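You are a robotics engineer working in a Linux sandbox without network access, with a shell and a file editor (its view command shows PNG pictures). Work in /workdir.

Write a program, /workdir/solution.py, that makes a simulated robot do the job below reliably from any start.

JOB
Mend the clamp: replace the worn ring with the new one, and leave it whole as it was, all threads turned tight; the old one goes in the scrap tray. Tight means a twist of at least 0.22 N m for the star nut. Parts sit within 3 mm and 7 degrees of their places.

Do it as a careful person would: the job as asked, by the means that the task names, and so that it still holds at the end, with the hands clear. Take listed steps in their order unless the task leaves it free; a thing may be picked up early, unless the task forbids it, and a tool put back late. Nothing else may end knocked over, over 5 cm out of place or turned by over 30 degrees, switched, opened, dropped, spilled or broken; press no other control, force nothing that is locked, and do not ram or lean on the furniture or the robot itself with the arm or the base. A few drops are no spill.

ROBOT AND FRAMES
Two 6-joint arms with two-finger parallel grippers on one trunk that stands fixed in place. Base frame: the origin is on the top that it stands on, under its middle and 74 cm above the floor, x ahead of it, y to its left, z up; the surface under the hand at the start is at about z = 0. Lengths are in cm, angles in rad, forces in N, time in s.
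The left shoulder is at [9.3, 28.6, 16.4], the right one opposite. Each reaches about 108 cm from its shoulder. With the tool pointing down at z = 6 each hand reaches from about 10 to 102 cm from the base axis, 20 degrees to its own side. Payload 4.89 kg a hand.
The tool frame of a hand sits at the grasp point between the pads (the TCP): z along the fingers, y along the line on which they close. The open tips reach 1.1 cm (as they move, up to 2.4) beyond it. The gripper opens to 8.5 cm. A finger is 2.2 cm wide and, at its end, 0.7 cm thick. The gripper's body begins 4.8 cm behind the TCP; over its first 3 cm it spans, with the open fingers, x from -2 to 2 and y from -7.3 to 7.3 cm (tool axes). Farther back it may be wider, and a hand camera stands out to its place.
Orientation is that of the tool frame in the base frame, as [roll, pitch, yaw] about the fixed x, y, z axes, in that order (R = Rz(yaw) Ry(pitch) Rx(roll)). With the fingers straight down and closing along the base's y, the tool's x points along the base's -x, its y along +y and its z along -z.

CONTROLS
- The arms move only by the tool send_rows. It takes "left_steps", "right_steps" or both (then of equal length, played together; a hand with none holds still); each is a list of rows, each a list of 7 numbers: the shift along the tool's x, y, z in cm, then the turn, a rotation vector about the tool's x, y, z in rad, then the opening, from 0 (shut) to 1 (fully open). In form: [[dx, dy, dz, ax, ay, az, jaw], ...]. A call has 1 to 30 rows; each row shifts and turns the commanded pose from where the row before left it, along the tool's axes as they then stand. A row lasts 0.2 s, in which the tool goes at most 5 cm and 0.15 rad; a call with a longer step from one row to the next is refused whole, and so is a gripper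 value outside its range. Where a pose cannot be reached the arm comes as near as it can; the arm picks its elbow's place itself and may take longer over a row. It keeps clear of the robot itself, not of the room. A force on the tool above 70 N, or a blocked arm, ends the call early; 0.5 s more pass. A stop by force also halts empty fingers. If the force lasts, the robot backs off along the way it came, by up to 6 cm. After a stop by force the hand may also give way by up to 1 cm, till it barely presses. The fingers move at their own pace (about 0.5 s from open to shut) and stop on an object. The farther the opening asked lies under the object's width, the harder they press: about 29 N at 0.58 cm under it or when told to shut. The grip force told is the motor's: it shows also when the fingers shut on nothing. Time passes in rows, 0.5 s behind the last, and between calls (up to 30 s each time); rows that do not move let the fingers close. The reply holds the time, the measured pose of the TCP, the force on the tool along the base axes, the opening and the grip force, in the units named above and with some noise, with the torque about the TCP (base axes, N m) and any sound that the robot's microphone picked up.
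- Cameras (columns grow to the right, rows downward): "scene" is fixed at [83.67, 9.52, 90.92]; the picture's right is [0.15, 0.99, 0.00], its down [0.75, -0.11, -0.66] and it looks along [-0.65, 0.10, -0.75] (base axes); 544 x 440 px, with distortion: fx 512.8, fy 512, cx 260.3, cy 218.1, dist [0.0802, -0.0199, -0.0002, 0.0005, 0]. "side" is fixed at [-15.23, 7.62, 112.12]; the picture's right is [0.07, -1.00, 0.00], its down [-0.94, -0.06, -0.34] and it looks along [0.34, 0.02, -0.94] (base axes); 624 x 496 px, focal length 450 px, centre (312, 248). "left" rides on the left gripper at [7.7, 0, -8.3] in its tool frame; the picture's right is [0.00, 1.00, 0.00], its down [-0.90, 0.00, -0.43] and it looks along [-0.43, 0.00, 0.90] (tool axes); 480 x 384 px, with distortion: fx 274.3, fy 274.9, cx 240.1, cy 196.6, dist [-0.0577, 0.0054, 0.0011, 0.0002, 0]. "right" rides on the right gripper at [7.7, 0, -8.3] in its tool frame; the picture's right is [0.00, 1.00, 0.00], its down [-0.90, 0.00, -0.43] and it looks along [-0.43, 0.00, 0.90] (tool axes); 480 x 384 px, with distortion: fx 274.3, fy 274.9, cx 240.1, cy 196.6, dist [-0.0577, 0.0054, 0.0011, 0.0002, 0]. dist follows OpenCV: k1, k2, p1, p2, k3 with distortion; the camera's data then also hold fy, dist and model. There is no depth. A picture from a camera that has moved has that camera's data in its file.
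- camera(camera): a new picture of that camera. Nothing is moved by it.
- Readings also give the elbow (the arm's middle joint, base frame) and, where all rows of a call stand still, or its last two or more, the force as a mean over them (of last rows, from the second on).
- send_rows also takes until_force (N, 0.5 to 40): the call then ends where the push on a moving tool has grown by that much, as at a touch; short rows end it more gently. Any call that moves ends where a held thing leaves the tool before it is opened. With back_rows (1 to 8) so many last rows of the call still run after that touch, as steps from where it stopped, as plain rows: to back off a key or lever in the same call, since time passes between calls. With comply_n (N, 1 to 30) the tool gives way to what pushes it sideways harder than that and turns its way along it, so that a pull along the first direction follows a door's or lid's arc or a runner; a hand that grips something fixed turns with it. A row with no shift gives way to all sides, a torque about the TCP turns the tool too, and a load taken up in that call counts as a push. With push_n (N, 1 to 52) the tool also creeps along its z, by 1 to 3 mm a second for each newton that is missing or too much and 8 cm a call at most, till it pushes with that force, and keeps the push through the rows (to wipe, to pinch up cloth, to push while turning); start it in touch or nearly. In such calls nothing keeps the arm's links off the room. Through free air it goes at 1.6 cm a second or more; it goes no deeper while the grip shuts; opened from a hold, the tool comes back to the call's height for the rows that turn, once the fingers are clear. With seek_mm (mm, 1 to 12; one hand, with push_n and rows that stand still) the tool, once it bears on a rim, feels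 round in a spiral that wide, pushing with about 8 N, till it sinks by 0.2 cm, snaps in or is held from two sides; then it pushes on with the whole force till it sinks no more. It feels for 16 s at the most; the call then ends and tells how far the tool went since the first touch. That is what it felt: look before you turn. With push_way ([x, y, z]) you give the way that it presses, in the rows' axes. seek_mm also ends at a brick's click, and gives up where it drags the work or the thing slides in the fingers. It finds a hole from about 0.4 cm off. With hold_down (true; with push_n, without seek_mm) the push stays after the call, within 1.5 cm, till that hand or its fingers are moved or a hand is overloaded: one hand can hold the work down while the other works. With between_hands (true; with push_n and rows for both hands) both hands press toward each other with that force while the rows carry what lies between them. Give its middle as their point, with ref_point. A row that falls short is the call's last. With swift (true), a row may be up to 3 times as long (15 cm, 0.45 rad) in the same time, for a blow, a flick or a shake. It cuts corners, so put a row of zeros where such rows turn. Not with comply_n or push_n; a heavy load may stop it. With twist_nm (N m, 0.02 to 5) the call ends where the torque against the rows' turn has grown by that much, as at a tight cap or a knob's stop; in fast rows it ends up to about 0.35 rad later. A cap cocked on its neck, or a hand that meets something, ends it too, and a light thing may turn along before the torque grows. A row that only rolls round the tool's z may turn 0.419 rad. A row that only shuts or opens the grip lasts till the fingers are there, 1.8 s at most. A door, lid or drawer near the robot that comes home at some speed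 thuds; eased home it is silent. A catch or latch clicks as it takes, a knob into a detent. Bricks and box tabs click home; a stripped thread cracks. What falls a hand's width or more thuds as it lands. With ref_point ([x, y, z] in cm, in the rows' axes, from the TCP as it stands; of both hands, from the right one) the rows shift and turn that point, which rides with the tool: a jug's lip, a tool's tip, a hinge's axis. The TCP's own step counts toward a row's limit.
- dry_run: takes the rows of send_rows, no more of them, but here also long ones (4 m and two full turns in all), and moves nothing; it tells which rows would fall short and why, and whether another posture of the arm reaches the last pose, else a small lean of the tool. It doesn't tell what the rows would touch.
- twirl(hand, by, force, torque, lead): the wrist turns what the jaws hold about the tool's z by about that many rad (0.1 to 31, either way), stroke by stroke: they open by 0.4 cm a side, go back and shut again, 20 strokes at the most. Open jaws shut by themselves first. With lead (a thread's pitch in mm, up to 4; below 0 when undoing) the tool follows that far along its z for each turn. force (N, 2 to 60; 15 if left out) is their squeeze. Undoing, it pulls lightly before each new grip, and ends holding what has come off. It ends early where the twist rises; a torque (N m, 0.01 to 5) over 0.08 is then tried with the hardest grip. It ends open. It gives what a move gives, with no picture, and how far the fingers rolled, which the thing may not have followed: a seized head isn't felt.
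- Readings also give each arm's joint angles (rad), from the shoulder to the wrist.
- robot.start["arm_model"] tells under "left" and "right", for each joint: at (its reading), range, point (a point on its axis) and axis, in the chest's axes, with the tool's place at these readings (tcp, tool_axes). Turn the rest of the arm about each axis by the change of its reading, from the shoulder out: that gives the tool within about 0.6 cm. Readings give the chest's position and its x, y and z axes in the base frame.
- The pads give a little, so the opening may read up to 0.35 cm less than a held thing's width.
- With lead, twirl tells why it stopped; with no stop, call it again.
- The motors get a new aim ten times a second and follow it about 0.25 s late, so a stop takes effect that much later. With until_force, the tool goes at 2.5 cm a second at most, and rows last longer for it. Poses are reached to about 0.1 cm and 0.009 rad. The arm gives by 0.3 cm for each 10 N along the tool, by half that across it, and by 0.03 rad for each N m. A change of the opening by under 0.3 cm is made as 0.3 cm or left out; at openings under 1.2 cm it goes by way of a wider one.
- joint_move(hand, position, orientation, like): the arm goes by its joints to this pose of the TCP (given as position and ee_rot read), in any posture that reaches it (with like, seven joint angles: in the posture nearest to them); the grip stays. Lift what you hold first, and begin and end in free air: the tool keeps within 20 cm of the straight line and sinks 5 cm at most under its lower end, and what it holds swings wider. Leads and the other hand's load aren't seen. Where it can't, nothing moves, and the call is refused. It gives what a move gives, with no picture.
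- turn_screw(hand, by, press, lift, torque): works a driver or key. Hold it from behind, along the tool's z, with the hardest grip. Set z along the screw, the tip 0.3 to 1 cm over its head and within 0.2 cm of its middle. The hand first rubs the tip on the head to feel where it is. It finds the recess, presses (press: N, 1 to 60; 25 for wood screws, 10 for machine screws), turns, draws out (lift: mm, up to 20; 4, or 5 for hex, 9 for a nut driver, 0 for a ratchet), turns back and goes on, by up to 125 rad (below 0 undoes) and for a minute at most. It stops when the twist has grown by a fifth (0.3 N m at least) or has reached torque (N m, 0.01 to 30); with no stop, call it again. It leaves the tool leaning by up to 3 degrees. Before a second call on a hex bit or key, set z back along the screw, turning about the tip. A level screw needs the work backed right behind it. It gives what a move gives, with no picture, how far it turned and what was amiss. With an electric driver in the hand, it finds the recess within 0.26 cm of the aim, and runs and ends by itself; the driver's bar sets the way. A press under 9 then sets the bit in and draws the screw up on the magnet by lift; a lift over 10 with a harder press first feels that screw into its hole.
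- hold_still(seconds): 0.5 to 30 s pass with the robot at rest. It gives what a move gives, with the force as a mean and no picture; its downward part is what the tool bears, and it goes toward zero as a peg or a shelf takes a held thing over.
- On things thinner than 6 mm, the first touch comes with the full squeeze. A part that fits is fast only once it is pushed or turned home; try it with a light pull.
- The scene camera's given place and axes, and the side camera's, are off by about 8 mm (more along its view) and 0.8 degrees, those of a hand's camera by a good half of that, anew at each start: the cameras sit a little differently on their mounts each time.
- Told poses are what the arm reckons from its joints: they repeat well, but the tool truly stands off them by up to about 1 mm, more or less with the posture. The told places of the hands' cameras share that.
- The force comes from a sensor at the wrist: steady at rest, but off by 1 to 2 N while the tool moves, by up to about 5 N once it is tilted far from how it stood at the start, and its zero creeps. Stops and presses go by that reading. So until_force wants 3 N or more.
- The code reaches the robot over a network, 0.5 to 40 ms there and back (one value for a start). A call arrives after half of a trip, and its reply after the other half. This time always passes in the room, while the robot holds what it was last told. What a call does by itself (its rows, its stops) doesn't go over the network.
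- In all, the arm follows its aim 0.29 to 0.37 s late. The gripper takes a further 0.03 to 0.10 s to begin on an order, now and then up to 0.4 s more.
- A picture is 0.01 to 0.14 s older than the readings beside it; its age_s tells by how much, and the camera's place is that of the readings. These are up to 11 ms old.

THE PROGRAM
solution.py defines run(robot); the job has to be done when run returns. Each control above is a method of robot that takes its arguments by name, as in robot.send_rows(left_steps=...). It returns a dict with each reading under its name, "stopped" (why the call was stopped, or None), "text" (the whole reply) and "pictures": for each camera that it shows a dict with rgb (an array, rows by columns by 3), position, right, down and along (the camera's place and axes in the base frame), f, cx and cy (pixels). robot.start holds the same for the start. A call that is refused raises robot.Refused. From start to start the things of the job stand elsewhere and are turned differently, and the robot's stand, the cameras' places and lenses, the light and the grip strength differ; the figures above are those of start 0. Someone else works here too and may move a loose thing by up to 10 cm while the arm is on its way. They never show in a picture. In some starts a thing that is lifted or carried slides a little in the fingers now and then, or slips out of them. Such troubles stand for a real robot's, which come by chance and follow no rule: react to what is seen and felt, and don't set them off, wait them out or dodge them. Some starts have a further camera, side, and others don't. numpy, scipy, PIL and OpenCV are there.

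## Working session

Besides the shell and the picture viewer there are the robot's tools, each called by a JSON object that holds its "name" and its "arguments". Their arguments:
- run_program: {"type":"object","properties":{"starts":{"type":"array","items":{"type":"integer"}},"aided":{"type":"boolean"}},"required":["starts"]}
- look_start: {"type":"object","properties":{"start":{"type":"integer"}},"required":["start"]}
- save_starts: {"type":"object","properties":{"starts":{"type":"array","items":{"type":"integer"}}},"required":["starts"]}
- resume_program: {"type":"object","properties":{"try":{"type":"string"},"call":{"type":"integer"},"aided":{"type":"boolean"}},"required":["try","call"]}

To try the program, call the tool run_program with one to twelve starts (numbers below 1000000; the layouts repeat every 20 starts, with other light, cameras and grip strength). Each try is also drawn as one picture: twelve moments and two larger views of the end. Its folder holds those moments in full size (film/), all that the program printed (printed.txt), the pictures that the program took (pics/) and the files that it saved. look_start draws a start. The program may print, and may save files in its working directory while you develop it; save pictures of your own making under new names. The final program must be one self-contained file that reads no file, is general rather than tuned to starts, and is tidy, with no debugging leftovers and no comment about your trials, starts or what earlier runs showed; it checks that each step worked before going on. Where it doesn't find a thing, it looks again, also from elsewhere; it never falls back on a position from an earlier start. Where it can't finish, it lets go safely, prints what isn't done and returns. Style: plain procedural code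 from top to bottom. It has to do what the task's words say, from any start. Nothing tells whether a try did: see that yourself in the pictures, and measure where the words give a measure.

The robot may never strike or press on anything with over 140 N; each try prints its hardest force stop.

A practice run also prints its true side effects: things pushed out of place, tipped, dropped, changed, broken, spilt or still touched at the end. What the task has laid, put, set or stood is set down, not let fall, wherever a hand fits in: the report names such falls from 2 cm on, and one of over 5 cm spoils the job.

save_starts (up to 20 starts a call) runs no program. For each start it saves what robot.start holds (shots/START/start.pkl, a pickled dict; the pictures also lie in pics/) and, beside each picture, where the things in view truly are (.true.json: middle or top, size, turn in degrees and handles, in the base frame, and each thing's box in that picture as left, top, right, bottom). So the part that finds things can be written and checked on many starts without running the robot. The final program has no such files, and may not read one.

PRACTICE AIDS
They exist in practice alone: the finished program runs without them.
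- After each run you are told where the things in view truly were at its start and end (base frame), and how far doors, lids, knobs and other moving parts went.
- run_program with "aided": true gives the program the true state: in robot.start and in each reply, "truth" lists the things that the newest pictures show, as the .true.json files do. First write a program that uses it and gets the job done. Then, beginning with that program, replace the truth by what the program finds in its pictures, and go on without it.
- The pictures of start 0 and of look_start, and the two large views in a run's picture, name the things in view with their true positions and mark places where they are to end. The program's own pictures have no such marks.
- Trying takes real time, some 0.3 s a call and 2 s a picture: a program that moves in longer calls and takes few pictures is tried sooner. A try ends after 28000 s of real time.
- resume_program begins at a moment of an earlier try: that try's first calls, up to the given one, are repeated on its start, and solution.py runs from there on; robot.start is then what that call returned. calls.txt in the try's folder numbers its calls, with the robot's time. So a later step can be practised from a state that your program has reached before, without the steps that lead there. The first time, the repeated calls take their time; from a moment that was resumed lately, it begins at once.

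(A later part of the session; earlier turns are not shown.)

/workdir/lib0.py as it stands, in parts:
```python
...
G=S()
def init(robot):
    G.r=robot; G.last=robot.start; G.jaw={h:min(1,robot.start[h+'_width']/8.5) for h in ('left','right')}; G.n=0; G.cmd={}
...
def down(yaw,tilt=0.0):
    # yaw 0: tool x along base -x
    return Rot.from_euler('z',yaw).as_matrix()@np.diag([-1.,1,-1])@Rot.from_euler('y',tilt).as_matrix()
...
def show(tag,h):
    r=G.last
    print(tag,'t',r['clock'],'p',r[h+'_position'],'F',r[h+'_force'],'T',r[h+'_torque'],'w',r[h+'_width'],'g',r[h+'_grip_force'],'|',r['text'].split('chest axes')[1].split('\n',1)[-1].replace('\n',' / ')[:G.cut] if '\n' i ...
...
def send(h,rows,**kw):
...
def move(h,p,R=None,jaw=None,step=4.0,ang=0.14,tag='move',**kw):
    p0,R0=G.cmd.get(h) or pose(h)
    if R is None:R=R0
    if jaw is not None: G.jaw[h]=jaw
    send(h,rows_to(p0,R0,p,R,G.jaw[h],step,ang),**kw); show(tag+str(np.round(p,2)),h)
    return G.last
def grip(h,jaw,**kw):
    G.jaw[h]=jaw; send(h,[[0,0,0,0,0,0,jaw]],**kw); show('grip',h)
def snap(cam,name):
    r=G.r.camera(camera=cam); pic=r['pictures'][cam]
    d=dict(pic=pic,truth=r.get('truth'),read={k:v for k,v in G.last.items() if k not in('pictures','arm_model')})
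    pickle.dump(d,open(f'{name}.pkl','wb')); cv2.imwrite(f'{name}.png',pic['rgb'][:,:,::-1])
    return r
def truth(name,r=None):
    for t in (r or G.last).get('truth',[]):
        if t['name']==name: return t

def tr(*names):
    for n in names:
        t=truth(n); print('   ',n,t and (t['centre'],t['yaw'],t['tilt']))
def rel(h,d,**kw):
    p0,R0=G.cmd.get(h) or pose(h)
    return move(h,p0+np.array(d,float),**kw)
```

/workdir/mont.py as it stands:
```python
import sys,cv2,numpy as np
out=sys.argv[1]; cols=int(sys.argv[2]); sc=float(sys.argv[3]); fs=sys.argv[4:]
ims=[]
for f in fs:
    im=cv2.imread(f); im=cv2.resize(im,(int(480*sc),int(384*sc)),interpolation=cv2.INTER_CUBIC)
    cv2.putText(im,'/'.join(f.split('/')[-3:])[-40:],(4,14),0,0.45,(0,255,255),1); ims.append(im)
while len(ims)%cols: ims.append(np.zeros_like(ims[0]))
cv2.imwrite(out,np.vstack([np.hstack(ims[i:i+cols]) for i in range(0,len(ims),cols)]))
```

View /workdir/v/a.png

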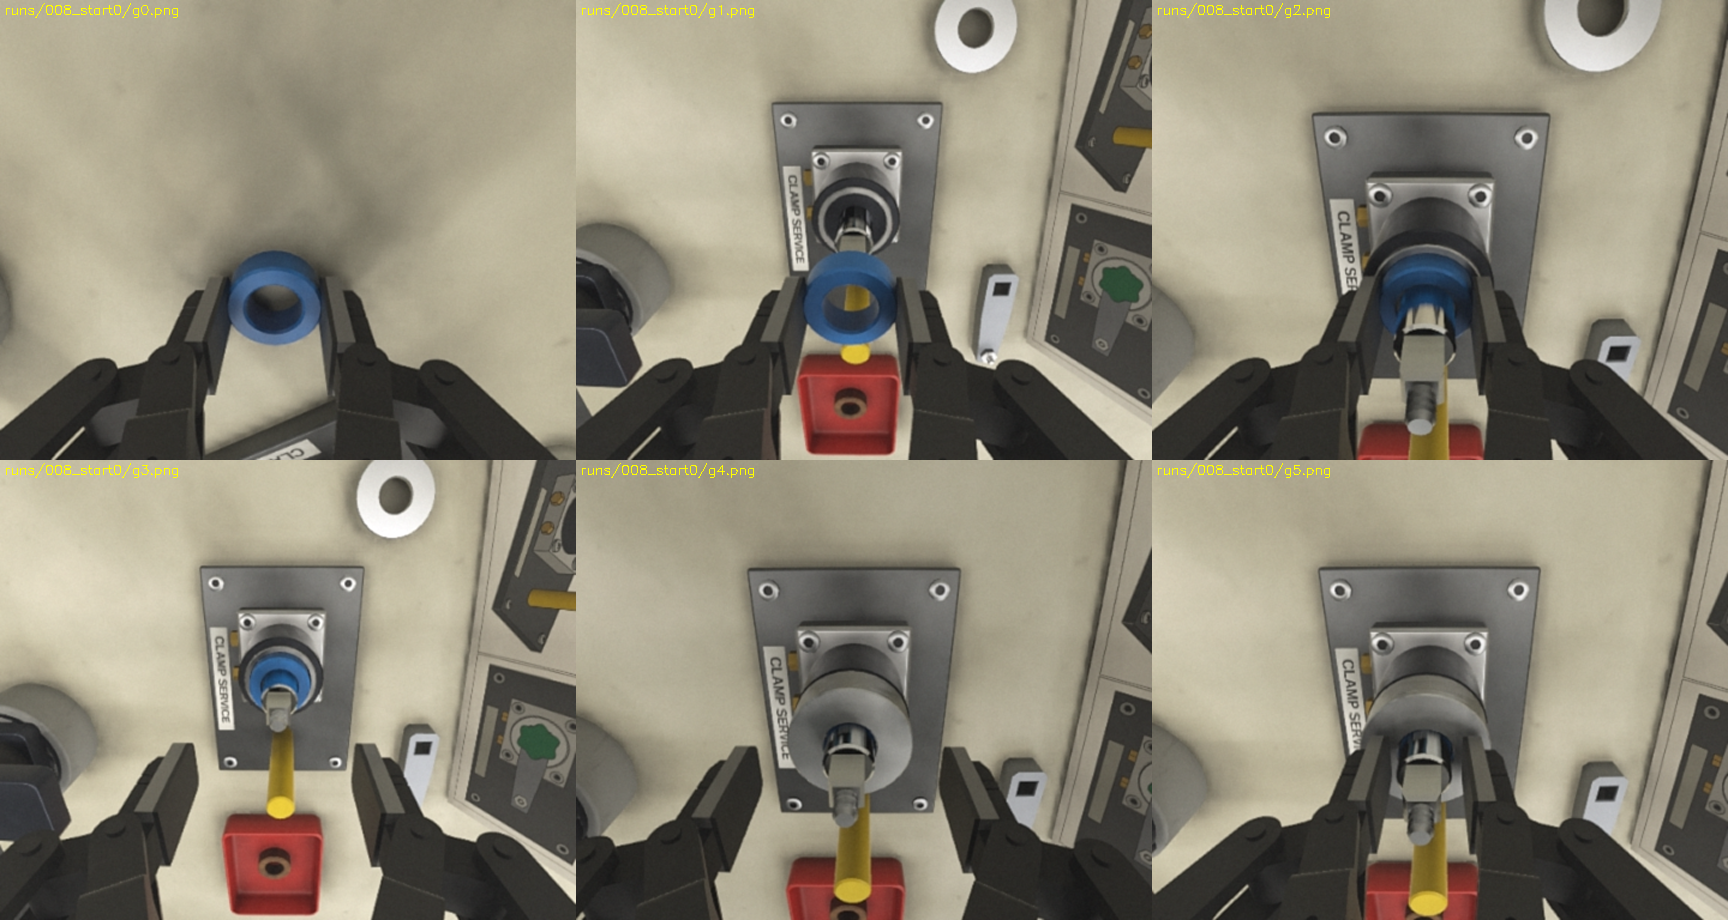

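```bash
cd /workdir; cat >> lib0.py <<'E'
def seek(h,n,mm,rows=1):
    send(h,[[0,0,0,0,0,0,G.jaw[h]]]*rows,push_n=n,seek_mm=mm); show('seek',h)
def twirl(h,**kw):
    G.last=G.r.twirl(hand=h,**kw); G.cmd[h]=None; G.jaw[h]=G.last[h+'_width']/8.5 if G.last[h+'_grip_force']<3 else 0; show('twirl',h); print('   rot',G.last[h+'_ee_rot'])
E
cat > exp.py <<'E'
def run(robot):
    init(robot); h='left'; G.cut=20
    G.last=robot.hold_still(seconds=0.5); G.jaw[h]=0.55
    c=np.array([22.5,8.0,0]); Y=-math.pi/2
    move(h,[35,-3.0,16],down(Y)); move(h,[35,-3.0,5],down(Y)); move(h,[35,-3.0,2.6],down(Y),step=1,until_force=5); grip(h,0)
    rel(h,[0,0,14]); move(h,c+[0,-2.5,17],down(Y)); tr('clamp arm'); snap(h,'h0')
    for off in ([0.2,0,0],[0,0.1,0],[0,0,0.06],[0.15,-0.15,-0.03],[0,0,0]):
        p=c+[off[0]+2.5*math.sin(off[2]),off[1]-2.5,0]
        move(h,p+[0,0,16.5],down(Y+off[2]))
        move(h,p+[0,0,12.3],down(Y+off[2]),step=0.3,until_force=4); tr('clamp arm')
        if G.last['left_position'][2]>13.3:
            G.cut=200; seek(h,8,4); G.cut=20; tr('clamp arm')
        if off!=[0,0,0]: rel(h,[0,0,3.3],step=1)
    grip(h,0.55); tr('clamp arm'); rel(h,[0,0,5]); snap(h,'h1')
    move(h,[22.3,26.2,18],down(0),jaw=0.7); h2='right'
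    move(h,[22.3,26.2,8],down(0)); snap(h,'h2')
    move(h,[22.3,26.2,3.0],down(0,-0.0),step=1); 
E
cat lib0.py exp.py > solution.py; tail -1 runs/008_start0/calls.txt
```

```text
221 475.7 s send_rows
```

```bash
cd /workdir; python3 - <<'E'
s=open('exp.py').read()
s=s[:s.index("    move(h,[22.3,26.2,18]")]
s+='''    move(h,[30,30,35],down(0)); move(h,[45,45,40],down(0)); h='right'
    move(h,[30,-10,36],down(0)); move(h,[22.3,20,30],down(0),jaw=0.7); N=-107*math.pi/180+math.pi/2+math.pi/6
    move(h,[22.3,26.2,8],down(N)); snap(h,'h2')
    move(h,[22.3,26.2,2.9],down(N),step=1,until_force=5); grip(h,0); snap(h,'h3')
    rel(h,[0,0,16]); move(h,c+[0,0,18],down(0)); tr('star nut')
    move(h,c+[0.2,0,17],down(0))
    move(h,c+[0.2,0,15],down(0),step=0.2,until_force=4); tr('star nut'); G.cut=300
    seek(h,8,4); tr('star nut'); snap(h,'h4')
    twirl(h,by=3,force=20,lead=1.25,torque=0.3); snap(h,'h5'); print(truth('star nut',robot.camera(camera=h)))
'''
open('exp.py','w').write(s)
E
cat lib0.py exp.py > solution.py
```

```text
(no output)
```

{"name": "resume_program", "arguments": {"try": "runs/008_start0", "call": 221, "aided": true}}

```text
start 0: the program ran to its end; ended at 582 s after 48 calls; force stops 0; side effects: none; picture: runs/009_start0/film.png
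truly, at the start (base frame, cm): new ring middle [3.7, 14.0, 0.7], turned -11.0 degrees; clamp arm middle [22.5, 4.4, 11.9], turned -90.0 degrees; chip guard middle [22.5, 8.0, 8.0], turned -90.0 degrees; star nut middle [22.5, 8.0, 13.4], turned -90.0 degrees; swing scrap top [21.5, -16.0, 0.4], turned -90.0 degrees; leaflet middle [47.1, 13.9, 13.3], turned -85.0 degrees; leaflet middle [85.1, 7.0, 13.3], turned 90.0 degrees
truly, at the end (base frame, cm): new ring middle [22.5, 8.0, 7.7], turned -44.0 degrees; clamp arm middle [22.6, 4.4, 11.9], turned -89.0 degrees; chip guard middle [22.5, 8.0, 8.1], turned -91.0 degrees; star nut middle [22.3, 26.2, 1.2], turned -107.0 degrees; worn ring middle [21.5, -16.0, 1.1], turned -90.0 degrees; swing scrap top [21.5, -16.0, 0.4], turned -90.0 degrees; scrap tray middle [21.5, -16.0, 1.5], turned -90.0 degrees; leaflet middle [47.1, 13.9, 13.3], turned -85.0 degrees
 16.53] F [-0.7, 0.8, -3.5] T [-0.07, -0.08, 0.01] w 2.6 g 28.5 | 
move[22.5  5.5 12.3] t 540.9 p [22.47, 5.5, 13.34] F [0.0, -0.5, -3.1] T [0.09, 0.0, 0.01] w 2.6 g 28.6 | stopped in row 12 (l
    clamp arm ([22.5, 4.4, 12.1], -90.0, 4)
seek t 546.4 p [22.49, 5.5, 13.0] F [0.3, -0.1, -2.7] T [0.01, -0.06, -0.04] w 2.6 g 28.6 | stopped in row 1 (left hand): it sank and bears again, or is held from two sides; the commanded pose is now the measured one
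    clamp arm ([22.5, 4.4, 11.9], -89.0, 1)
grip t 547.4 p [22.49, 5.5, 13.0] F [-0.5, 0.0, -0.2] T [0.0, -0.06, -0.01] w 4.64 g 0.0 | 
    clamp arm ([22.6, 4.4, 11.9], -89.0, 1)
move[22.49  5.5  18.  ] t 548.4 p [22.46, 5.51, 17.97] F [-0.4, 0.1, -1.0] T [0.0, -0.04, -0.01] w 4.64 g 0.1 | 
move[30 30 35] t 551.4 p [29.98, 30.06, 34.96] F [-0.4, -0.1, -0.9] T [0.01, -0.06, 0.02] w 4.64 g 0.0 | 
move[45 45 40] t 553.2 p [44.99, 45.1, 39.85] F [-0.2, 0.7, 0.2] T [-0.09, -0.02, 0.0] w 4.64 g 0.0 | 
move[ 30 -10  36] t 555.2 p [29.95, -10.0, 36.02] F [-0.3, -0.4, -0.1] T [0.05, -0.06, -0.02] w 8.52 g 0.0 | 
move[22.3 20.  30. ] t 557.6 p [22.23, 19.98, 30.02] F [-0.3, -0.2, -0.5] T [0.02, -0.07, -0.01] w 6.0 g 0.0 | 
move[22.3 26.2  8. ] t 559.0 p [22.29, 23.2, 18.83] F [-0.4, -0.1, 0.0] T [0.01, -0.08, -0.01] w 6.0 g 0.1 | 
move[22.3 26.2  2.9] t 559.9 p [22.3, 23.19, 18.8] F [-0.1, 0.1, 0.2] T [-0.03, -0.06, -0.01] w 6.0 g 0.0 | 
grip t 561.1 p [22.29, 23.19, 18.74] F [-0.7, 0.1, -0.3] T [-0.03, -0.14, -0.01] w 0.0 g 20.8 | 
move[22.3 26.2 18.9] t 562.5 p [22.27, 23.14, 34.84] F [-0.1, -0.3, -0.4] T [0.03, -0.05, -0.01] w 0.0 g 20.9 | 
move[22.5  8.  18. ] t 564.1 p [20.52, 4.99, 33.91] F [0.1, -0.1, -0.7] T [-0.01, -0.03, -0.01] w 0.0 g 20.0 | 
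    star nut ([22.3, 26.2, 1.2], -107.0, 0)
move[22.7  8.  17. ] t 565.0 p [20.69, 4.98, 32.91] F [-0.3, -0.3, -0.2] T [0.01, -0.07, 0.0] w 0.0 g 20.9 | 
move[22.7  8.  15. ] t 567.6 p [20.72, 5.0, 30.89] F [-0.3, 0.1, -0.3] T [-0.04, -0.07, -0.01] w 0.0 g 20.7 | 
    star nut ([22.3, 26.2, 1.2], -107.0, 0)
seek t 580.2 p [20.64, 5.02, 22.87] F [0.0, 0.1, -0.1] T [-0.02, -0.05, -0.02] w 0.0 g 20.4 | 
    star nut ([22.3, 26.2, 1.2], -107.0, 0)
twirl t 582.3 p [20.64, 5.02, 22.87] F [-0.6, 0.2, -0.4] T [-0.04, -0.13, -0.02] w 0.0 g 20.7 | fingers rolled: 0.0 / strokes: 0 / stopped: the jaws are shut, and hold nothing
   rot [-3.14, 0.003, 3.032]
{'name': 'star nut', 'centre': [22.3, 26.2, 1.2], 'size': [3.7, 3.7, 2.4], 'yaw': -107.0, 'tilt': 0, 'foot_top_z': [0.0, 2.4]}
```

```bash
cd /workdir; d=$(ls -d runs/* | tail -1); echo $d; head -36 $d/printed.txt | grep -v "16.5 *\]" | cut -c1-300; python3 mont.py v/a.png 3 1.2 $d/h[0-9].png
```

```text
runs/009_start0
move[35. -3. 16.] t 479.7 p [34.99, -3.05, 16.01] F [-0.3, 0.3, -0.6] T [-0.07, -0.02, 0.0] w 4.68 g 0.2 | 
move[35. -3.  5.] t 480.9 p [35.0, -2.99, 5.07] F [0.3, 0.1, -0.4] T [-0.01, 0.06, 0.02] w 4.68 g 0.0 | 
move[35.  -3.   2.6] t 482.4 p [34.95, -2.96, 2.62] F [0.8, 0.5, 0.0] T [-0.06, 0.13, 0.03] w 4.68 g 0.0 | 
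grip t 483.5 p [34.96, -2.95, 2.63] F [1.3, 2.2, 0.2] T [-0.13, 0.17, 0.02] w 2.6 g 28.4 | 
move[35.  -3.  16.6] t 484.9 p [34.92, -2.96, 16.6] F [0.7, -0.5, -3.4] T [0.11, 0.11, 0.0] w 2.6 g 29.1 | 
move[22.5  5.5 17. ] t 486.3 p [22.46, 5.55, 17.03] F [-0.2, -0.1, -3.8] T [0.07, -0.03, 0.0] w 2.6 g 28.1 | 
    clamp arm ([22.5, 4.5, 15.9], -90.0, 0)
move[22.7  5.5 12.3] t 489.4 p [22.65, 5.52, 14.61] F [0.5, -0.3, -3.0] T [0.07, 0.07, 0.02] w 2.6 g 28.6 | stopped in row 8 (le
    clamp arm ([22.7, 4.4, 13.3], -90.0, 4)
seek t 493.4 p [22.51, 5.57, 13.1] F [-0.6, 0.2, -2.3] T [-0.07, -0.07, 0.02] w 2.6 g 29.0 | stopped in row 1 (left hand): it sank and bears again, or is held from two sides; the commanded pose is now the measured one
    clamp arm ([22.5, 4.4, 11.9], -90.0, 1)
move[22.51  5.57 16.4 ] t 494.9 p [22.48, 5.62, 16.33] F [-0.1, 0.5, -3.4] T [-0.03, 0.01, -0.01] w 2.6 g 28.9 | 
move[22.5  5.6 12.3] t 498.1 p [22.48, 5.55, 14.39] F [-0.1, -0.3, -3.6] T [-0.03, -0.03, -0.01] w 2.6 g 29.5 | stopped in row 9 (le
    clamp arm ([22.5, 4.4, 13.1], -90.0, 2)
seek t 516.5 p [22.54, 5.53, 13.02] F [-7.1, -2.0, 3.9] T [0.05, -0.02, 0.08] w 2.6 g 28.9 | 
    clamp arm ([22.6, 4.5, 11.9], -90.0, 1)
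move[22.54  5.53 16.32] t 517.9 p [22.65, 5.56, 16.16] F [-0.1, 0.1, -4.0] T [0.03, -0.02, -0.01] w 2.6 g 29.0 | 
move[22.65  5.5  12.3 ] t 520.8 p [22.8, 5.55, 14.65] F [-0.1, 0.5, -3.0] T [-0.04, 0.01, 0.01] w 2.6 g 29.4 | stopped in row 8 (le
    clamp arm ([22.9, 4.5, 13.5], -86.0, 1)
seek t 526.3 p [22.56, 5.44, 13.26] F [1.2, 0.1, -4.8] T [-0.18, 0.02, -0.05] w 2.6 g 29.4 | stopped in row 1 (left hand): it sank and bears again, or is held from two sides; the commanded pose is now the measured one
    clamp arm ([22.6, 4.4, 12.1], -89.0, 3)
move[22.56  5.44 16.56] t 527.7 p [22.53, 5.46, 16.6] F [-0.2, 0.2, -4.2] T [0.01, 0.0, 0.01] w 2.6 g 29.4 | 
move[22.58  5.35 12.3 ] t 530.8 p [22.61, 5.35, 14.57] F [-0.1, 0.3, -2.9] T [0.0, 0.01, 0.02] w 2.6 g 29.0 | stopped in row 9 (le
    clamp arm ([22.6, 4.3, 13.3], -91.0, 3)
seek t 535.7 p [22.44, 5.45, 13.54] F [1.3, 0.2, -4.2] T [-0.1, 0.1, 0.08] w 2.6 g 29.0 | stopped in row 1 (left hand): it sank and bears again, or is held from two sides; the commanded pose is now the measured one
    clamp arm ([22.5, 4.3, 12.3], -91.0, 6)
move[22.44  5.45 16.84] t 537.1 p [22.41, 5.46, 16.85] F [0.2, 0.1, -3.9] T [0.03, 0.05, 0.0] w 2.6 g 29.2 | 
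move[22.5  5.5 12.3] t 540.9 p [22.47, 5.5, 13.34] F [0.0, -0.5, -3.1] T [0.09, 0.0, 0.01] w 2.6 g 28.6 | stopped in row 12 (l
    clamp arm ([22.5, 4.4, 12.1], -90.0, 4)
seek t 546.4 p [22.49, 5.5, 13.0] F [0.3, -0.1, -2.7] T [0.01, -0.06, -0.04] w 2.6 g 28.6 | stopped in row 1 (left hand): it sank and bears again, or is held from two sides; the commanded pose is now the measured one
    clamp arm ([22.5, 4.4, 11.9], -89.0, 1)
```

View /workdir/v/a.png

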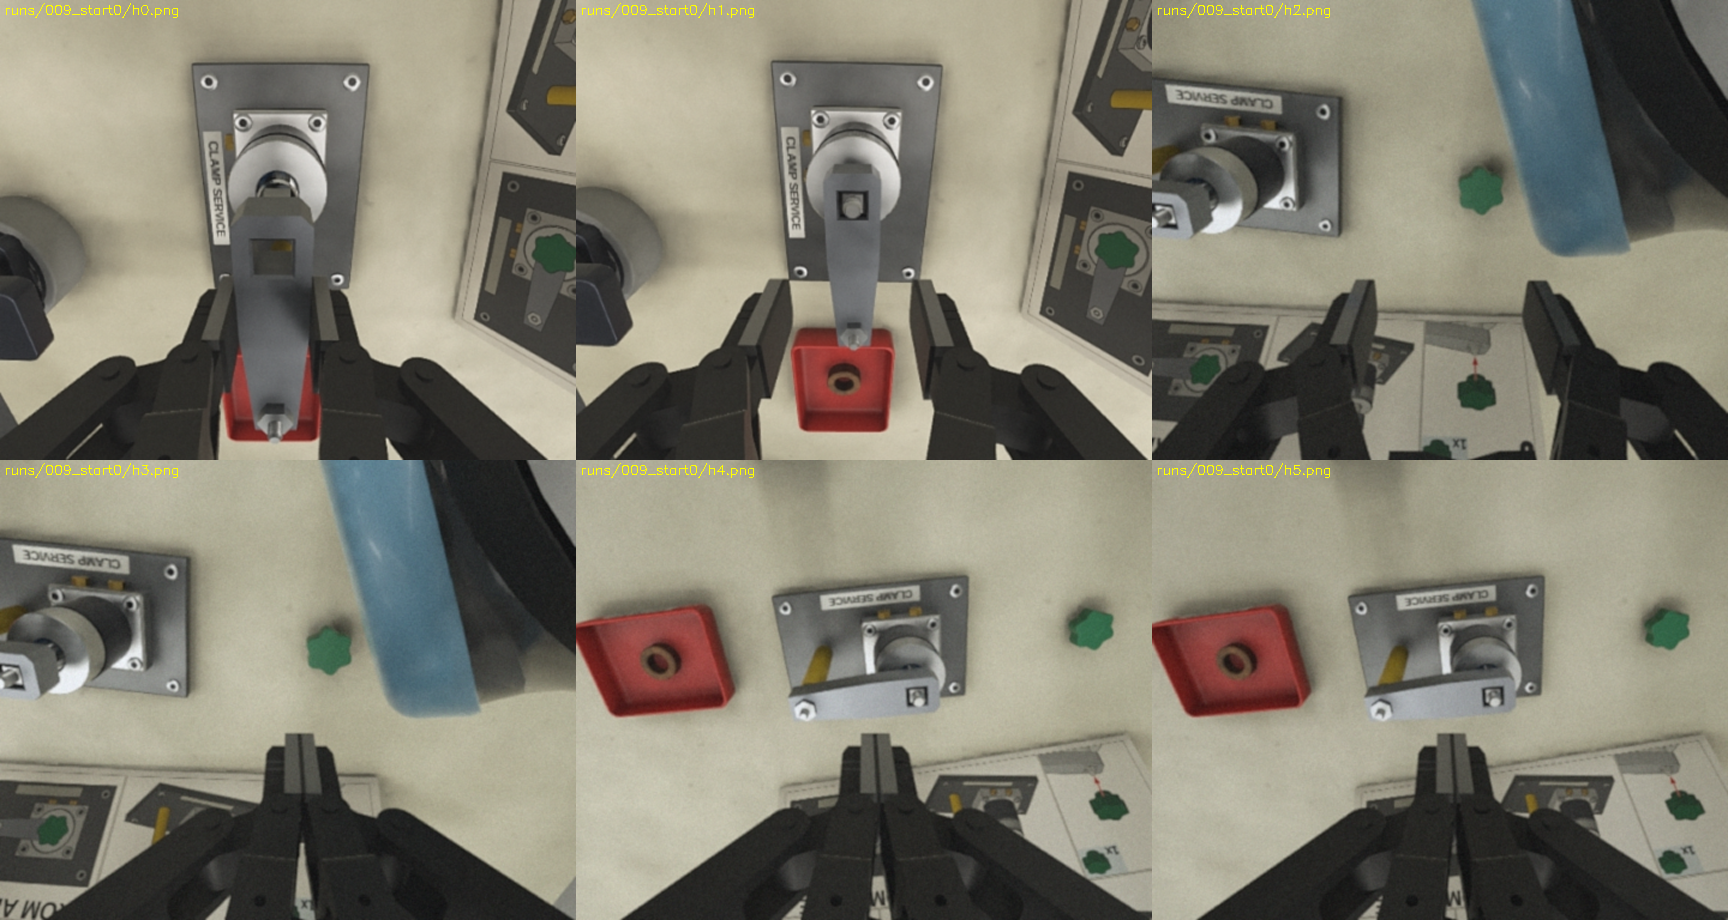

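```bash
cd /workdir; python3 - <<'E'
import pickle,glob
for f in ['006_start0/e0','007_start0/f8','008_start0/g4','008_start0/g5','009_start0/h0','009_start0/h1','009_start0/h5']:
    d=pickle.load(open(f'runs/{f}.pkl','rb')); print(f,[t for t in d['truth'] if t['name']=='chip guard'])
E
grep -c heard runs/009_start0/printed.txt; grep " 548.4 " runs/009_start0/calls.txt
cat > exp.py <<'E'
def run(robot):
    init(robot); h='left'; G.cut=100
    G.last=robot.hold_still(seconds=0.5); G.jaw[h]=0.7
    c=np.array([22.5,8.0,0]); Y=-math.pi/2
    N=0.75; T=0.3; ax=down(N,T)[:,2]
    n=np.array([22.3,26.2,1.7])
    move(h,[24,22,22],down(N)); move(h,n-ax*8,down(N,T)); snap(h,'h2')
    move(h,n-ax*1.3,down(N,T),step=1,until_force=5); grip(h,0); snap(h,'h3'); tr('star nut')
    rel(h,[0,0,3]); m=np.array([30,19,1.7]); move(h,m-ax*1.3+[0,0,3]); move(h,m-ax*1.3-[0,0,0.5],step=0.3,until_force=4); tr('star nut'); grip(h,0.7); rel(h,[0,0,5]); tr('star nut')
    t=truth('star nut'); m=np.array(t['centre']); N=(math.radians(t['yaw'])+math.pi/6+math.pi/6)%(math.pi/3)-math.pi/6
    move(h,[m[0],m[1],7],down(N)); snap(h,'h4');  move(h,[m[0],m[1],2.9],step=1,until_force=5); grip(h,0); snap(h,'h5')
    rel(h,[0,0,16]); move(h,c+[0,0,18],down(0)); tr('star nut')
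    move(h,c+[0.2,0,17],down(0))
    move(h,c+[0.2,0,15],down(0),step=0.2,until_force=4); tr('star nut'); G.cut=300
    seek(h,8,4); tr('star nut'); snap(h,'h6')
    twirl(h,by=3,force=20,lead=1.25,torque=0.3); r=snap(h,'h7'); print(truth('star nut',r),truth('chip guard',r))
E
cat lib0.py exp.py > solution.py
```

```text
006_start0/e0 [{'name': 'chip guard', 'centre': [22.5, 8.0, 8.0], 'size': [5.2, 5.2, 1.9], 'yaw': -90.0, 'tilt': 0, 'foot_top_z': [7.0, 8.9]}]
007_start0/f8 [{'name': 'chip guard', 'centre': [22.6, 8.0, 8.1], 'size': [5.2, 5.2, 1.9], 'yaw': -91.0, 'tilt': 0, 'foot_top_z': [7.1, 9.0]}]
008_start0/g4 [{'name': 'chip guard', 'centre': [22.5, 8.0, 8.1], 'size': [5.2, 5.2, 1.9], 'yaw': -91.0, 'tilt': 0, 'foot_top_z': [7.1, 9.0]}]
008_start0/g5 [{'name': 'chip guard', 'centre': [22.5, 8.0, 8.0], 'size': [5.2, 5.2, 1.9], 'yaw': -91.0, 'tilt': 0, 'foot_top_z': [7.0, 8.9]}]
009_start0/h0 [{'name': 'chip guard', 'centre': [22.5, 8.0, 8.1], 'size': [5.2, 5.2, 1.9], 'yaw': -91.0, 'tilt': 0, 'foot_top_z': [7.1, 9.0]}]
009_start0/h1 [{'name': 'chip guard', 'centre': [22.5, 8.0, 8.1], 'size': [5.2, 5.2, 1.9], 'yaw': -91.0, 'tilt': 0, 'foot_top_z': [7.1, 9.0]}]
009_start0/h5 [{'name': 'chip guard', 'centre': [22.5, 8.0, 8.1], 'size': [5.2, 5.2, 1.9], 'yaw': -91.0, 'tilt': 0, 'foot_top_z': [7.1, 9.0]}]
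0
250 548.4 s send_rows
251 548.4 s camera
```

```bash
cd /workdir; cp exp.py exp_nut.py; cat > exp.py <<'E'
def run(robot):
    init(robot); h='left'; G.cut=100
    print(truth('chip guard',robot.start), robot.start['text'].split('chest axes')[1])
    c=np.array([22.5,8.0,0]); Y=-math.pi/2
    for i in range(3):
        G.last=robot.hold_still(seconds=3); print(truth('chip guard'))
    G.jaw[h]=2.8/8.5
    move(h,c+[0,0,10],down(Y),step=0.3,until_force=4)
    for i in range(14):
        rel(h,[0,0,-0.12],step=0.15); print(truth('chip guard')['foot_top_z'])
        if G.last['left_force'][2]>30: break
    move(h,c+[0,0,16],down(Y),step=1)
    for i in range(3):
        G.last=robot.hold_still(seconds=5); print(truth('chip guard'))
    move(h,c+[0,0,16],down(Y),jaw=0.85); move(h,c+[0,0,9.3],step=1); grip(h,0)
    for i in range(8):
        rel(h,[0,0,0.07],step=0.15); print(truth('chip guard')['foot_top_z'])
E
cat lib0.py exp.py > solution.py
```

```text
(no output)
```

{"name": "resume_program", "arguments": {"try": "runs/008_start0", "call": 221, "aided": true}}

```text
start 0: the program ran to its end; ended at 528 s after 30 calls; force stops 0; side effects: swing guard is still touched; picture: runs/010_start0/film.png
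truly, at the start (base frame, cm): new ring middle [3.7, 14.0, 0.7], turned -11.0 degrees; clamp arm middle [22.5, 4.4, 11.9], turned -90.0 degrees; chip guard middle [22.5, 8.0, 8.0], turned -90.0 degrees; star nut middle [22.5, 8.0, 13.4], turned -90.0 degrees; swing scrap top [21.5, -16.0, 0.4], turned -90.0 degrees; leaflet middle [47.1, 13.9, 13.3], turned -85.0 degrees; leaflet middle [85.1, 7.0, 13.3], turned 90.0 degrees
truly, at the end (base frame, cm): new ring middle [22.5, 8.0, 7.7], turned -44.0 degrees; clamp arm middle [35.0, -4.1, 1.5], turned -90.0 degrees; chip guard middle [22.5, 8.0, 8.0], turned -91.0 degrees; star nut middle [22.3, 26.2, 1.2], turned -107.0 degrees; worn ring middle [21.5, -16.0, 1.1], turned -90.0 degrees; swing scrap top [21.5, -16.0, 0.4], turned -90.0 degrees; leaflet middle [47.1, 13.9, 13.3], turned -85.0 degrees; scrap tray middle [21.5, -16.0, 1.5], turned -90.0 degrees; leaflet middle [85.1, 7.0, 13.3], turned 90.0 degrees
ove[22.54  7.97 10.54] t 495.5 p [22.58, 7.97, 11.25] F [-1.5, 4.9, 19.3] T [0.1, -0.09, 0.06] w 2.84 g 1.7 | heard: snap
[7.0, 8.9]
move[22.54  7.97 10.42] t 496.3 p [22.58, 7.96, 11.24] F [-1.7, 4.4, 21.8] T [0.05, -0.09, 0.04] w 2.84 g 2.2 | 
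[7.0, 8.9]
move[22.54  7.97 10.3 ] t 497.1 p [22.6, 7.96, 11.24] F [-2.1, 5.4, 26.9] T [0.1, 0.03, -0.01] w 2.88 g 3.4 | 
[7.0, 8.9]
move[22.54  7.97 10.18] t 497.9 p [22.61, 7.96, 11.23] F [-2.8, 5.9, 29.9] T [0.13, 0.07, -0.01] w 2.92 g 3.9 | 
[7.0, 8.9]
move[22.54  7.97 10.06] t 498.8 p [22.62, 7.96, 11.23] F [-3.3, 6.7, 32.8] T [0.11, 0.12, -0.02] w 2.96 g 4.9 | 
[7.0, 8.9]
move[22.5  8.  16. ] t 499.9 p [22.48, 7.98, 13.3] F [0.3, 0.3, -1.1] T [-0.03, 0.04, -0.01] w 2.76 g 0.2 | stopped in row 4 (left hand): the held thing left the tool; the commanded pose is now the measured o
{'name': 'chip guard', 'centre': [22.5, 8.0, 8.0], 'size': [5.2, 5.2, 1.9], 'yaw': -91.0, 'tilt': 0, 'foot_top_z': [7.0, 8.9]}
{'name': 'chip guard', 'centre': [22.5, 8.0, 8.0], 'size': [5.2, 5.2, 1.9], 'yaw': -91.0, 'tilt': 0, 'foot_top_z': [7.0, 8.9]}
{'name': 'chip guard', 'centre': [22.5, 8.0, 8.0], 'size': [5.2, 5.2, 1.9], 'yaw': -91.0, 'tilt': 0, 'foot_top_z': [7.0, 8.9]}
move[22.5  8.  16. ] t 517.9 p [22.47, 7.99, 15.96] F [1.0, 0.5, -0.2] T [-0.07, 0.15, -0.01] w 7.2 g 0.1 | 
move[22.5  8.   9.3] t 519.9 p [22.49, 8.0, 9.26] F [-0.1, 1.0, -0.3] T [-0.12, -0.01, 0.02] w 7.2 g 0.1 | 
grip t 521.5 p [22.48, 8.0, 9.3] F [0.2, 0.7, 0.2] T [-0.09, 0.03, 0.01] w 5.24 g 27.8 | 
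move[22.5   8.    9.37] t 522.3 p [22.48, 8.0, 9.3] F [-0.2, 0.8, 0.2] T [-0.11, -0.03, 0.02] w 5.24 g 29.2 | 
[7.0, 8.9]
move[22.5   8.    9.44] t 523.1 p [22.48, 8.0, 9.3] F [0.4, 0.3, -3.0] T [-0.11, -0.01, 0.02] w 5.24 g 28.3 | 
[7.0, 8.9]
move[22.5   8.    9.51] t 523.9 p [22.48, 8.0, 9.3] F [0.4, 0.0, -6.1] T [-0.09, -0.04, 0.02] w 5.24 g 28.6 | 
[7.0, 8.9]
move[22.5   8.    9.58] t 524.8 p [22.48, 8.0, 9.3] F [0.0, 0.7, -6.4] T [-0.16, -0.05, 0.01] w 5.24 g 28.9 | 
[7.0, 8.9]
move[22.5   8.    9.65] t 525.6 p [22.48, 8.0, 9.3] F [0.6, 0.0, -9.8] T [-0.12, -0.02, 0.02] w 5.24 g 28.8 | 
[7.0, 8.9]
move[22.5   8.    9.72] t 526.4 p [22.48, 8.0, 9.3] F [1.0, -0.1, -13.0] T [-0.14, 0.0, 0.03] w 5.24 g 28.8 | 
[7.0, 8.9]
move[22.5   8.    9.79] t 527.2 p [22.48, 8.0, 9.3] F [0.7, 0.1, -13.1] T [-0.11, 0.0, 0.01] w 5.24 g 28.2 | 
[7.0, 8.9]
move[22.5   8.    9.86] t 528.0 p [22.48, 8.0, 9.3] F [1.0, 0.0, -16.6] T [-0.17, -0.02, 0.01] w 5.24 g 28.8 | 
[7.0, 8.9]
```

```bash
cd /workdir; d=$(ls -d runs/* | tail -1); echo $d; head -34 $d/printed.txt | cut -c1-200
```

```text
runs/010_start0
{'name': 'chip guard', 'centre': [22.5, 8.0, 8.1], 'size': [5.2, 5.2, 1.9], 'yaw': -91.0, 'tilt': 0, 'foot_top_z': [7.1, 9.0]} : [[1.0, 0.0, 0.0], [0.0, 1.0, 0.0], [0.0, 0.0, 1.0]]
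stopped in row 3 (left hand): the held thing left the tool; the commanded pose is now the measured one
{'name': 'chip guard', 'centre': [22.5, 8.0, 8.1], 'size': [5.2, 5.2, 1.9], 'yaw': -91.0, 'tilt': 0, 'foot_top_z': [7.1, 9.0]}
{'name': 'chip guard', 'centre': [22.5, 8.0, 8.1], 'size': [5.2, 5.2, 1.9], 'yaw': -91.0, 'tilt': 0, 'foot_top_z': [7.1, 9.0]}
{'name': 'chip guard', 'centre': [22.5, 8.0, 8.1], 'size': [5.2, 5.2, 1.9], 'yaw': -91.0, 'tilt': 0, 'foot_top_z': [7.1, 9.0]}
move[22.5  8.  10. ] t 489.8 p [22.54, 7.97, 11.38] F [-0.5, 0.2, 1.1] T [-0.04, -0.08, 0.02] w 2.76 g 0.4 | stopped in row 9 (left hand): the force on the tool changed by as much as was asked; the co
move[22.54  7.97 11.26] t 490.6 p [22.55, 7.96, 11.37] F [-1.0, 0.5, 2.7] T [-0.02, -0.12, 0.03] w 2.76 g 0.5 | 
[7.1, 9.0]
move[22.54  7.97 11.14] t 491.4 p [22.56, 7.96, 11.37] F [-1.0, 0.9, 5.2] T [0.02, -0.06, 0.03] w 2.76 g 0.2 | 
[7.1, 9.0]
move[22.54  7.97 11.02] t 492.2 p [22.57, 7.94, 11.36] F [-0.2, 1.8, 10.6] T [0.02, -0.11, 0.02] w 2.76 g 0.1 | 
[7.1, 9.0]
move[22.54  7.97 10.9 ] t 493.1 p [22.59, 7.93, 11.35] F [-2.2, 2.8, 13.4] T [0.07, -0.06, 0.01] w 2.8 g 1.4 | 
[7.1, 9.0]
move[22.54  7.97 10.78] t 493.9 p [22.59, 7.93, 11.35] F [-0.7, 2.6, 16.3] T [0.14, -0.05, 0.03] w 2.8 g 0.9 | 
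[7.1, 9.0]
move[22.54  7.97 10.66] t 494.7 p [22.59, 7.92, 11.34] F [-0.7, 3.5, 18.4] T [0.1, -0.04, 0.02] w 2.84 g 1.1 | 
[7.1, 9.0]
move[22.54  7.97 10.54] t 495.5 p [22.58, 7.97, 11.25] F [-1.5, 4.9, 19.3] T [0.1, -0.09, 0.06] w 2.84 g 1.7 | heard: snap
[7.0, 8.9]
move[22.54  7.97 10.42] t 496.3 p [22.58, 7.96, 11.24] F [-1.7, 4.4, 21.8] T [0.05, -0.09, 0.04] w 2.84 g 2.2 | 
[7.0, 8.9]
move[22.54  7.97 10.3 ] t 497.1 p [22.6, 7.96, 11.24] F [-2.1, 5.4, 26.9] T [0.1, 0.03, -0.01] w 2.88 g 3.4 | 
[7.0, 8.9]
move[22.54  7.97 10.18] t 497.9 p [22.61, 7.96, 11.23] F [-2.8, 5.9, 29.9] T [0.13, 0.07, -0.01] w 2.92 g 3.9 | 
[7.0, 8.9]
move[22.54  7.97 10.06] t 498.8 p [22.62, 7.96, 11.23] F [-3.3, 6.7, 32.8] T [0.11, 0.12, -0.02] w 2.96 g 4.9 | 
[7.0, 8.9]
move[22.5  8.  16. ] t 499.9 p [22.48, 7.98, 13.3] F [0.3, 0.3, -1.1] T [-0.03, 0.04, -0.01] w 2.76 g 0.2 | stopped in row 4 (left hand): the held thing left the tool; the commanded pose is now the me
{'name': 'chip guard', 'centre': [22.5, 8.0, 8.0], 'size': [5.2, 5.2, 1.9], 'yaw': -91.0, 'tilt': 0, 'foot_top_z': [7.0, 8.9]}
{'name': 'chip guard', 'centre': [22.5, 8.0, 8.0], 'size': [5.2, 5.2, 1.9], 'yaw': -91.0, 'tilt': 0, 'foot_top_z': [7.0, 8.9]}
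{'name': 'chip guard', 'centre': [22.5, 8.0, 8.0], 'size': [5.2, 5.2, 1.9], 'yaw': -91.0, 'tilt': 0, 'foot_top_z': [7.0, 8.9]}
move[22.5  8.  16. ] t 517.9 p [22.47, 7.99, 15.96] F [1.0, 0.5, -0.2] T [-0.07, 0.15, -0.01] w 7.2 g 0.1 | 
move[22.5  8.   9.3] t 519.9 p [22.49, 8.0, 9.26] F [-0.1, 1.0, -0.3] T [-0.12, -0.01, 0.02] w 7.2 g 0.1 | 
```

```bash
cd /workdir; cat lib0.py exp_nut.py > solution.py
```

```text
(no output)
```

{"name": "resume_program", "arguments": {"try": "runs/009_start0", "call": 250, "aided": true}}

```text
start 0: the program ran to its end; ended at 580 s after 25 calls; force stops 0; side effects: none; picture: runs/011_start0/film.png
truly, at the start (base frame, cm): new ring middle [3.7, 14.0, 0.7], turned -11.0 degrees; clamp arm middle [22.5, 4.4, 11.9], turned -90.0 degrees; chip guard middle [22.5, 8.0, 8.0], turned -90.0 degrees; star nut middle [22.5, 8.0, 13.4], turned -90.0 degrees; swing scrap top [21.5, -16.0, 0.4], turned -90.0 degrees; leaflet middle [47.1, 13.9, 13.3], turned -85.0 degrees; leaflet middle [85.1, 7.0, 13.3], turned 90.0 degrees
truly, at the end (base frame, cm): clamp arm middle [22.4, 4.5, 11.9], turned -92.0 degrees; chip guard middle [22.5, 8.0, 8.1], turned -91.0 degrees; star nut middle [22.5, 8.0, 14.1], turned 98.0 degrees; worn ring middle [21.5, -16.0, 1.1], turned -90.0 degrees; swing scrap top [21.5, -16.0, 0.4], turned -90.0 degrees; leaflet middle [47.1, 13.9, 13.3], turned -85.0 degrees; scrap tray middle [21.5, -16.0, 1.5], turned -90.0 degrees; leaflet middle [85.1, 7.0, 13.3], turned 90.0 degrees
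w 5.96 g 0.2 | 
grip t 548.4 p [22.58, 26.44, 2.87] F [1.0, 0.6, 1.6] T [-0.04, 0.09, 0.02] w 3.76 g 28.5 | 
    star nut ([22.3, 26.1, 1.2], -107.0, 2)
move[22.58 26.46  5.94] t 549.2 p [22.51, 26.42, 5.88] F [0.2, 0.6, 0.3] T [-0.06, -0.01, 0.02] w 3.76 g 28.5 | 
move[30.28 19.26  5.94] t 550.5 p [30.3, 19.19, 5.83] F [0.5, 0.6, 0.5] T [-0.08, 0.03, 0.02] w 3.76 g 28.5 | 
move[30.28 19.26  2.44] t 553.5 p [30.34, 19.18, 2.88] F [0.0, 0.7, 2.2] T [-0.04, -0.09, 0.05] w 3.76 g 28.3 | stopped in row 12 (left hand): the force on the tool changed by as much as was asked; the commanded 
    star nut ([30.1, 18.9, 1.2], -107.0, 2)
grip t 554.5 p [30.34, 19.18, 2.88] F [-0.2, 0.8, 1.5] T [-0.06, -0.08, 0.04] w 5.96 g 0.0 | 
move[30.34 19.18  7.88] t 555.5 p [30.33, 19.2, 7.9] F [1.2, 1.6, 1.0] T [-0.19, 0.13, 0.0] w 5.96 g 0.1 | 
    star nut ([30.1, 18.9, 1.2], -107.0, 0)
move[30.1 18.9  7. ] t 557.7 p [30.14, 18.92, 6.99] F [0.0, 0.6, -0.4] T [-0.07, 0.02, 0.02] w 5.96 g 0.1 | 
move[30.1 18.9  2.9] t 560.0 p [30.08, 18.98, 2.85] F [-0.7, 0.4, 0.0] T [-0.06, -0.09, 0.03] w 5.96 g 0.0 | 
grip t 561.6 p [30.08, 18.98, 2.87] F [-0.5, 0.6, -0.4] T [-0.07, -0.07, 0.03] w 3.76 g 28.7 | 
move[30.1 18.9 18.9] t 563.1 p [30.12, 18.96, 18.86] F [-0.2, 0.1, -0.3] T [-0.01, -0.02, -0.01] w 3.76 g 28.4 | 
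move[22.5  8.  18. ] t 564.5 p [22.49, 8.02, 18.03] F [-0.3, 0.2, -0.6] T [-0.03, 0.0, 0.01] w 3.76 g 28.4 | 
    star nut ([22.6, 8.0, 16.4], -90.0, 2)
move[22.7  8.  17. ] t 565.3 p [22.77, 8.08, 17.06] F [-0.3, 0.5, 0.0] T [-0.06, -0.03, 0.03] w 3.76 g 29.0 | 
move[22.7  8.  15. ] t 567.4 p [22.78, 8.06, 15.85] F [-0.3, 0.0, -0.2] T [-0.03, -0.05, 0.02] w 3.76 g 29.3 | stopped in row 8 (left hand): the force on the tool changed by as much as was asked; the commanded p
    star nut ([22.8, 8.0, 14.2], -90.0, 2)
seek t 572.1 p [22.5, 8.02, 15.75] F [0.6, 0.9, 0.3] T [0.02, -0.22, 0.04] w 3.72 g 28.8 | stopped in row 1 (left hand): it sank and bears again, or is held from two sides; the commanded pose is now the measured one
    star nut ([22.5, 8.0, 14.1], -90.0, 0)
twirl t 580.3 p [22.44, 8.03, 15.67] F [-0.4, -0.3, -0.1] T [0.06, -0.04, 0.01] w 5.48 g 0.0 | fingers rolled: 3.002 / strokes: 2
   rot [3.137, 0.001, 0.148]
{'name': 'star nut', 'centre': [22.5, 8.0, 14.1], 'size': [3.7, 3.7, 2.4], 'yaw': 98.0, 'tilt': 0, 'foot_top_z': [12.9, 15.3]} {'name': 'chip guard', 'centre': [22.5, 8.0, 8.1], 'size': [5.2, 5.2, 1.9], 'yaw': -91.0, 'tilt': 0, 'foot_top_z': [7.1, 9.0]}
```

```bash
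cd /workdir; d=$(ls -d runs/* | tail -1); echo $d; head -16 $d/printed.txt | cut -c1-200; tail -2 $d/calls.txt;  python3 mont.py v/a.png 3 1.2 $d/h[0-9].png
```

```text
runs/011_start0
move[24 22 22] t 542.0 p [24.06, 22.0, 21.98] F [-0.7, 0.2, -0.5] T [-0.02, -0.1, 0.0] w 5.96 g 0.2 | 
move[24.03 27.81  9.34] t 543.5 p [24.03, 27.76, 9.28] F [1.0, 0.6, 1.7] T [-0.02, 0.06, 0.03] w 5.96 g 0.0 | 
move[22.58 26.46  2.94] t 546.8 p [22.58, 26.44, 2.86] F [0.7, 0.9, 1.3] T [-0.09, 0.05, 0.04] w 5.96 g 0.2 | 
grip t 548.4 p [22.58, 26.44, 2.87] F [1.0, 0.6, 1.6] T [-0.04, 0.09, 0.02] w 3.76 g 28.5 | 
    star nut ([22.3, 26.1, 1.2], -107.0, 2)
move[22.58 26.46  5.94] t 549.2 p [22.51, 26.42, 5.88] F [0.2, 0.6, 0.3] T [-0.06, -0.01, 0.02] w 3.76 g 28.5 | 
move[30.28 19.26  5.94] t 550.5 p [30.3, 19.19, 5.83] F [0.5, 0.6, 0.5] T [-0.08, 0.03, 0.02] w 3.76 g 28.5 | 
move[30.28 19.26  2.44] t 553.5 p [30.34, 19.18, 2.88] F [0.0, 0.7, 2.2] T [-0.04, -0.09, 0.05] w 3.76 g 28.3 | stopped in row 12 (left hand): the force on the tool changed by as much as was asked; th
    star nut ([30.1, 18.9, 1.2], -107.0, 2)
grip t 554.5 p [30.34, 19.18, 2.88] F [-0.2, 0.8, 1.5] T [-0.06, -0.08, 0.04] w 5.96 g 0.0 | 
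move[30.34 19.18  7.88] t 555.5 p [30.33, 19.2, 7.9] F [1.2, 1.6, 1.0] T [-0.19, 0.13, 0.0] w 5.96 g 0.1 | 
    star nut ([30.1, 18.9, 1.2], -107.0, 0)
move[30.1 18.9  7. ] t 557.7 p [30.14, 18.92, 6.99] F [0.0, 0.6, -0.4] T [-0.07, 0.02, 0.02] w 5.96 g 0.1 | 
move[30.1 18.9  2.9] t 560.0 p [30.08, 18.98, 2.85] F [-0.7, 0.4, 0.0] T [-0.06, -0.09, 0.03] w 5.96 g 0.0 | 
grip t 561.6 p [30.08, 18.98, 2.87] F [-0.5, 0.6, -0.4] T [-0.07, -0.07, 0.03] w 3.76 g 28.7 | 
move[30.1 18.9 18.9] t 563.1 p [30.12, 18.96, 18.86] F [-0.2, 0.1, -0.3] T [-0.01, -0.02, -0.01] w 3.76 g 28.4 | 
274 580.3 s twirl
275 580.3 s camera
```

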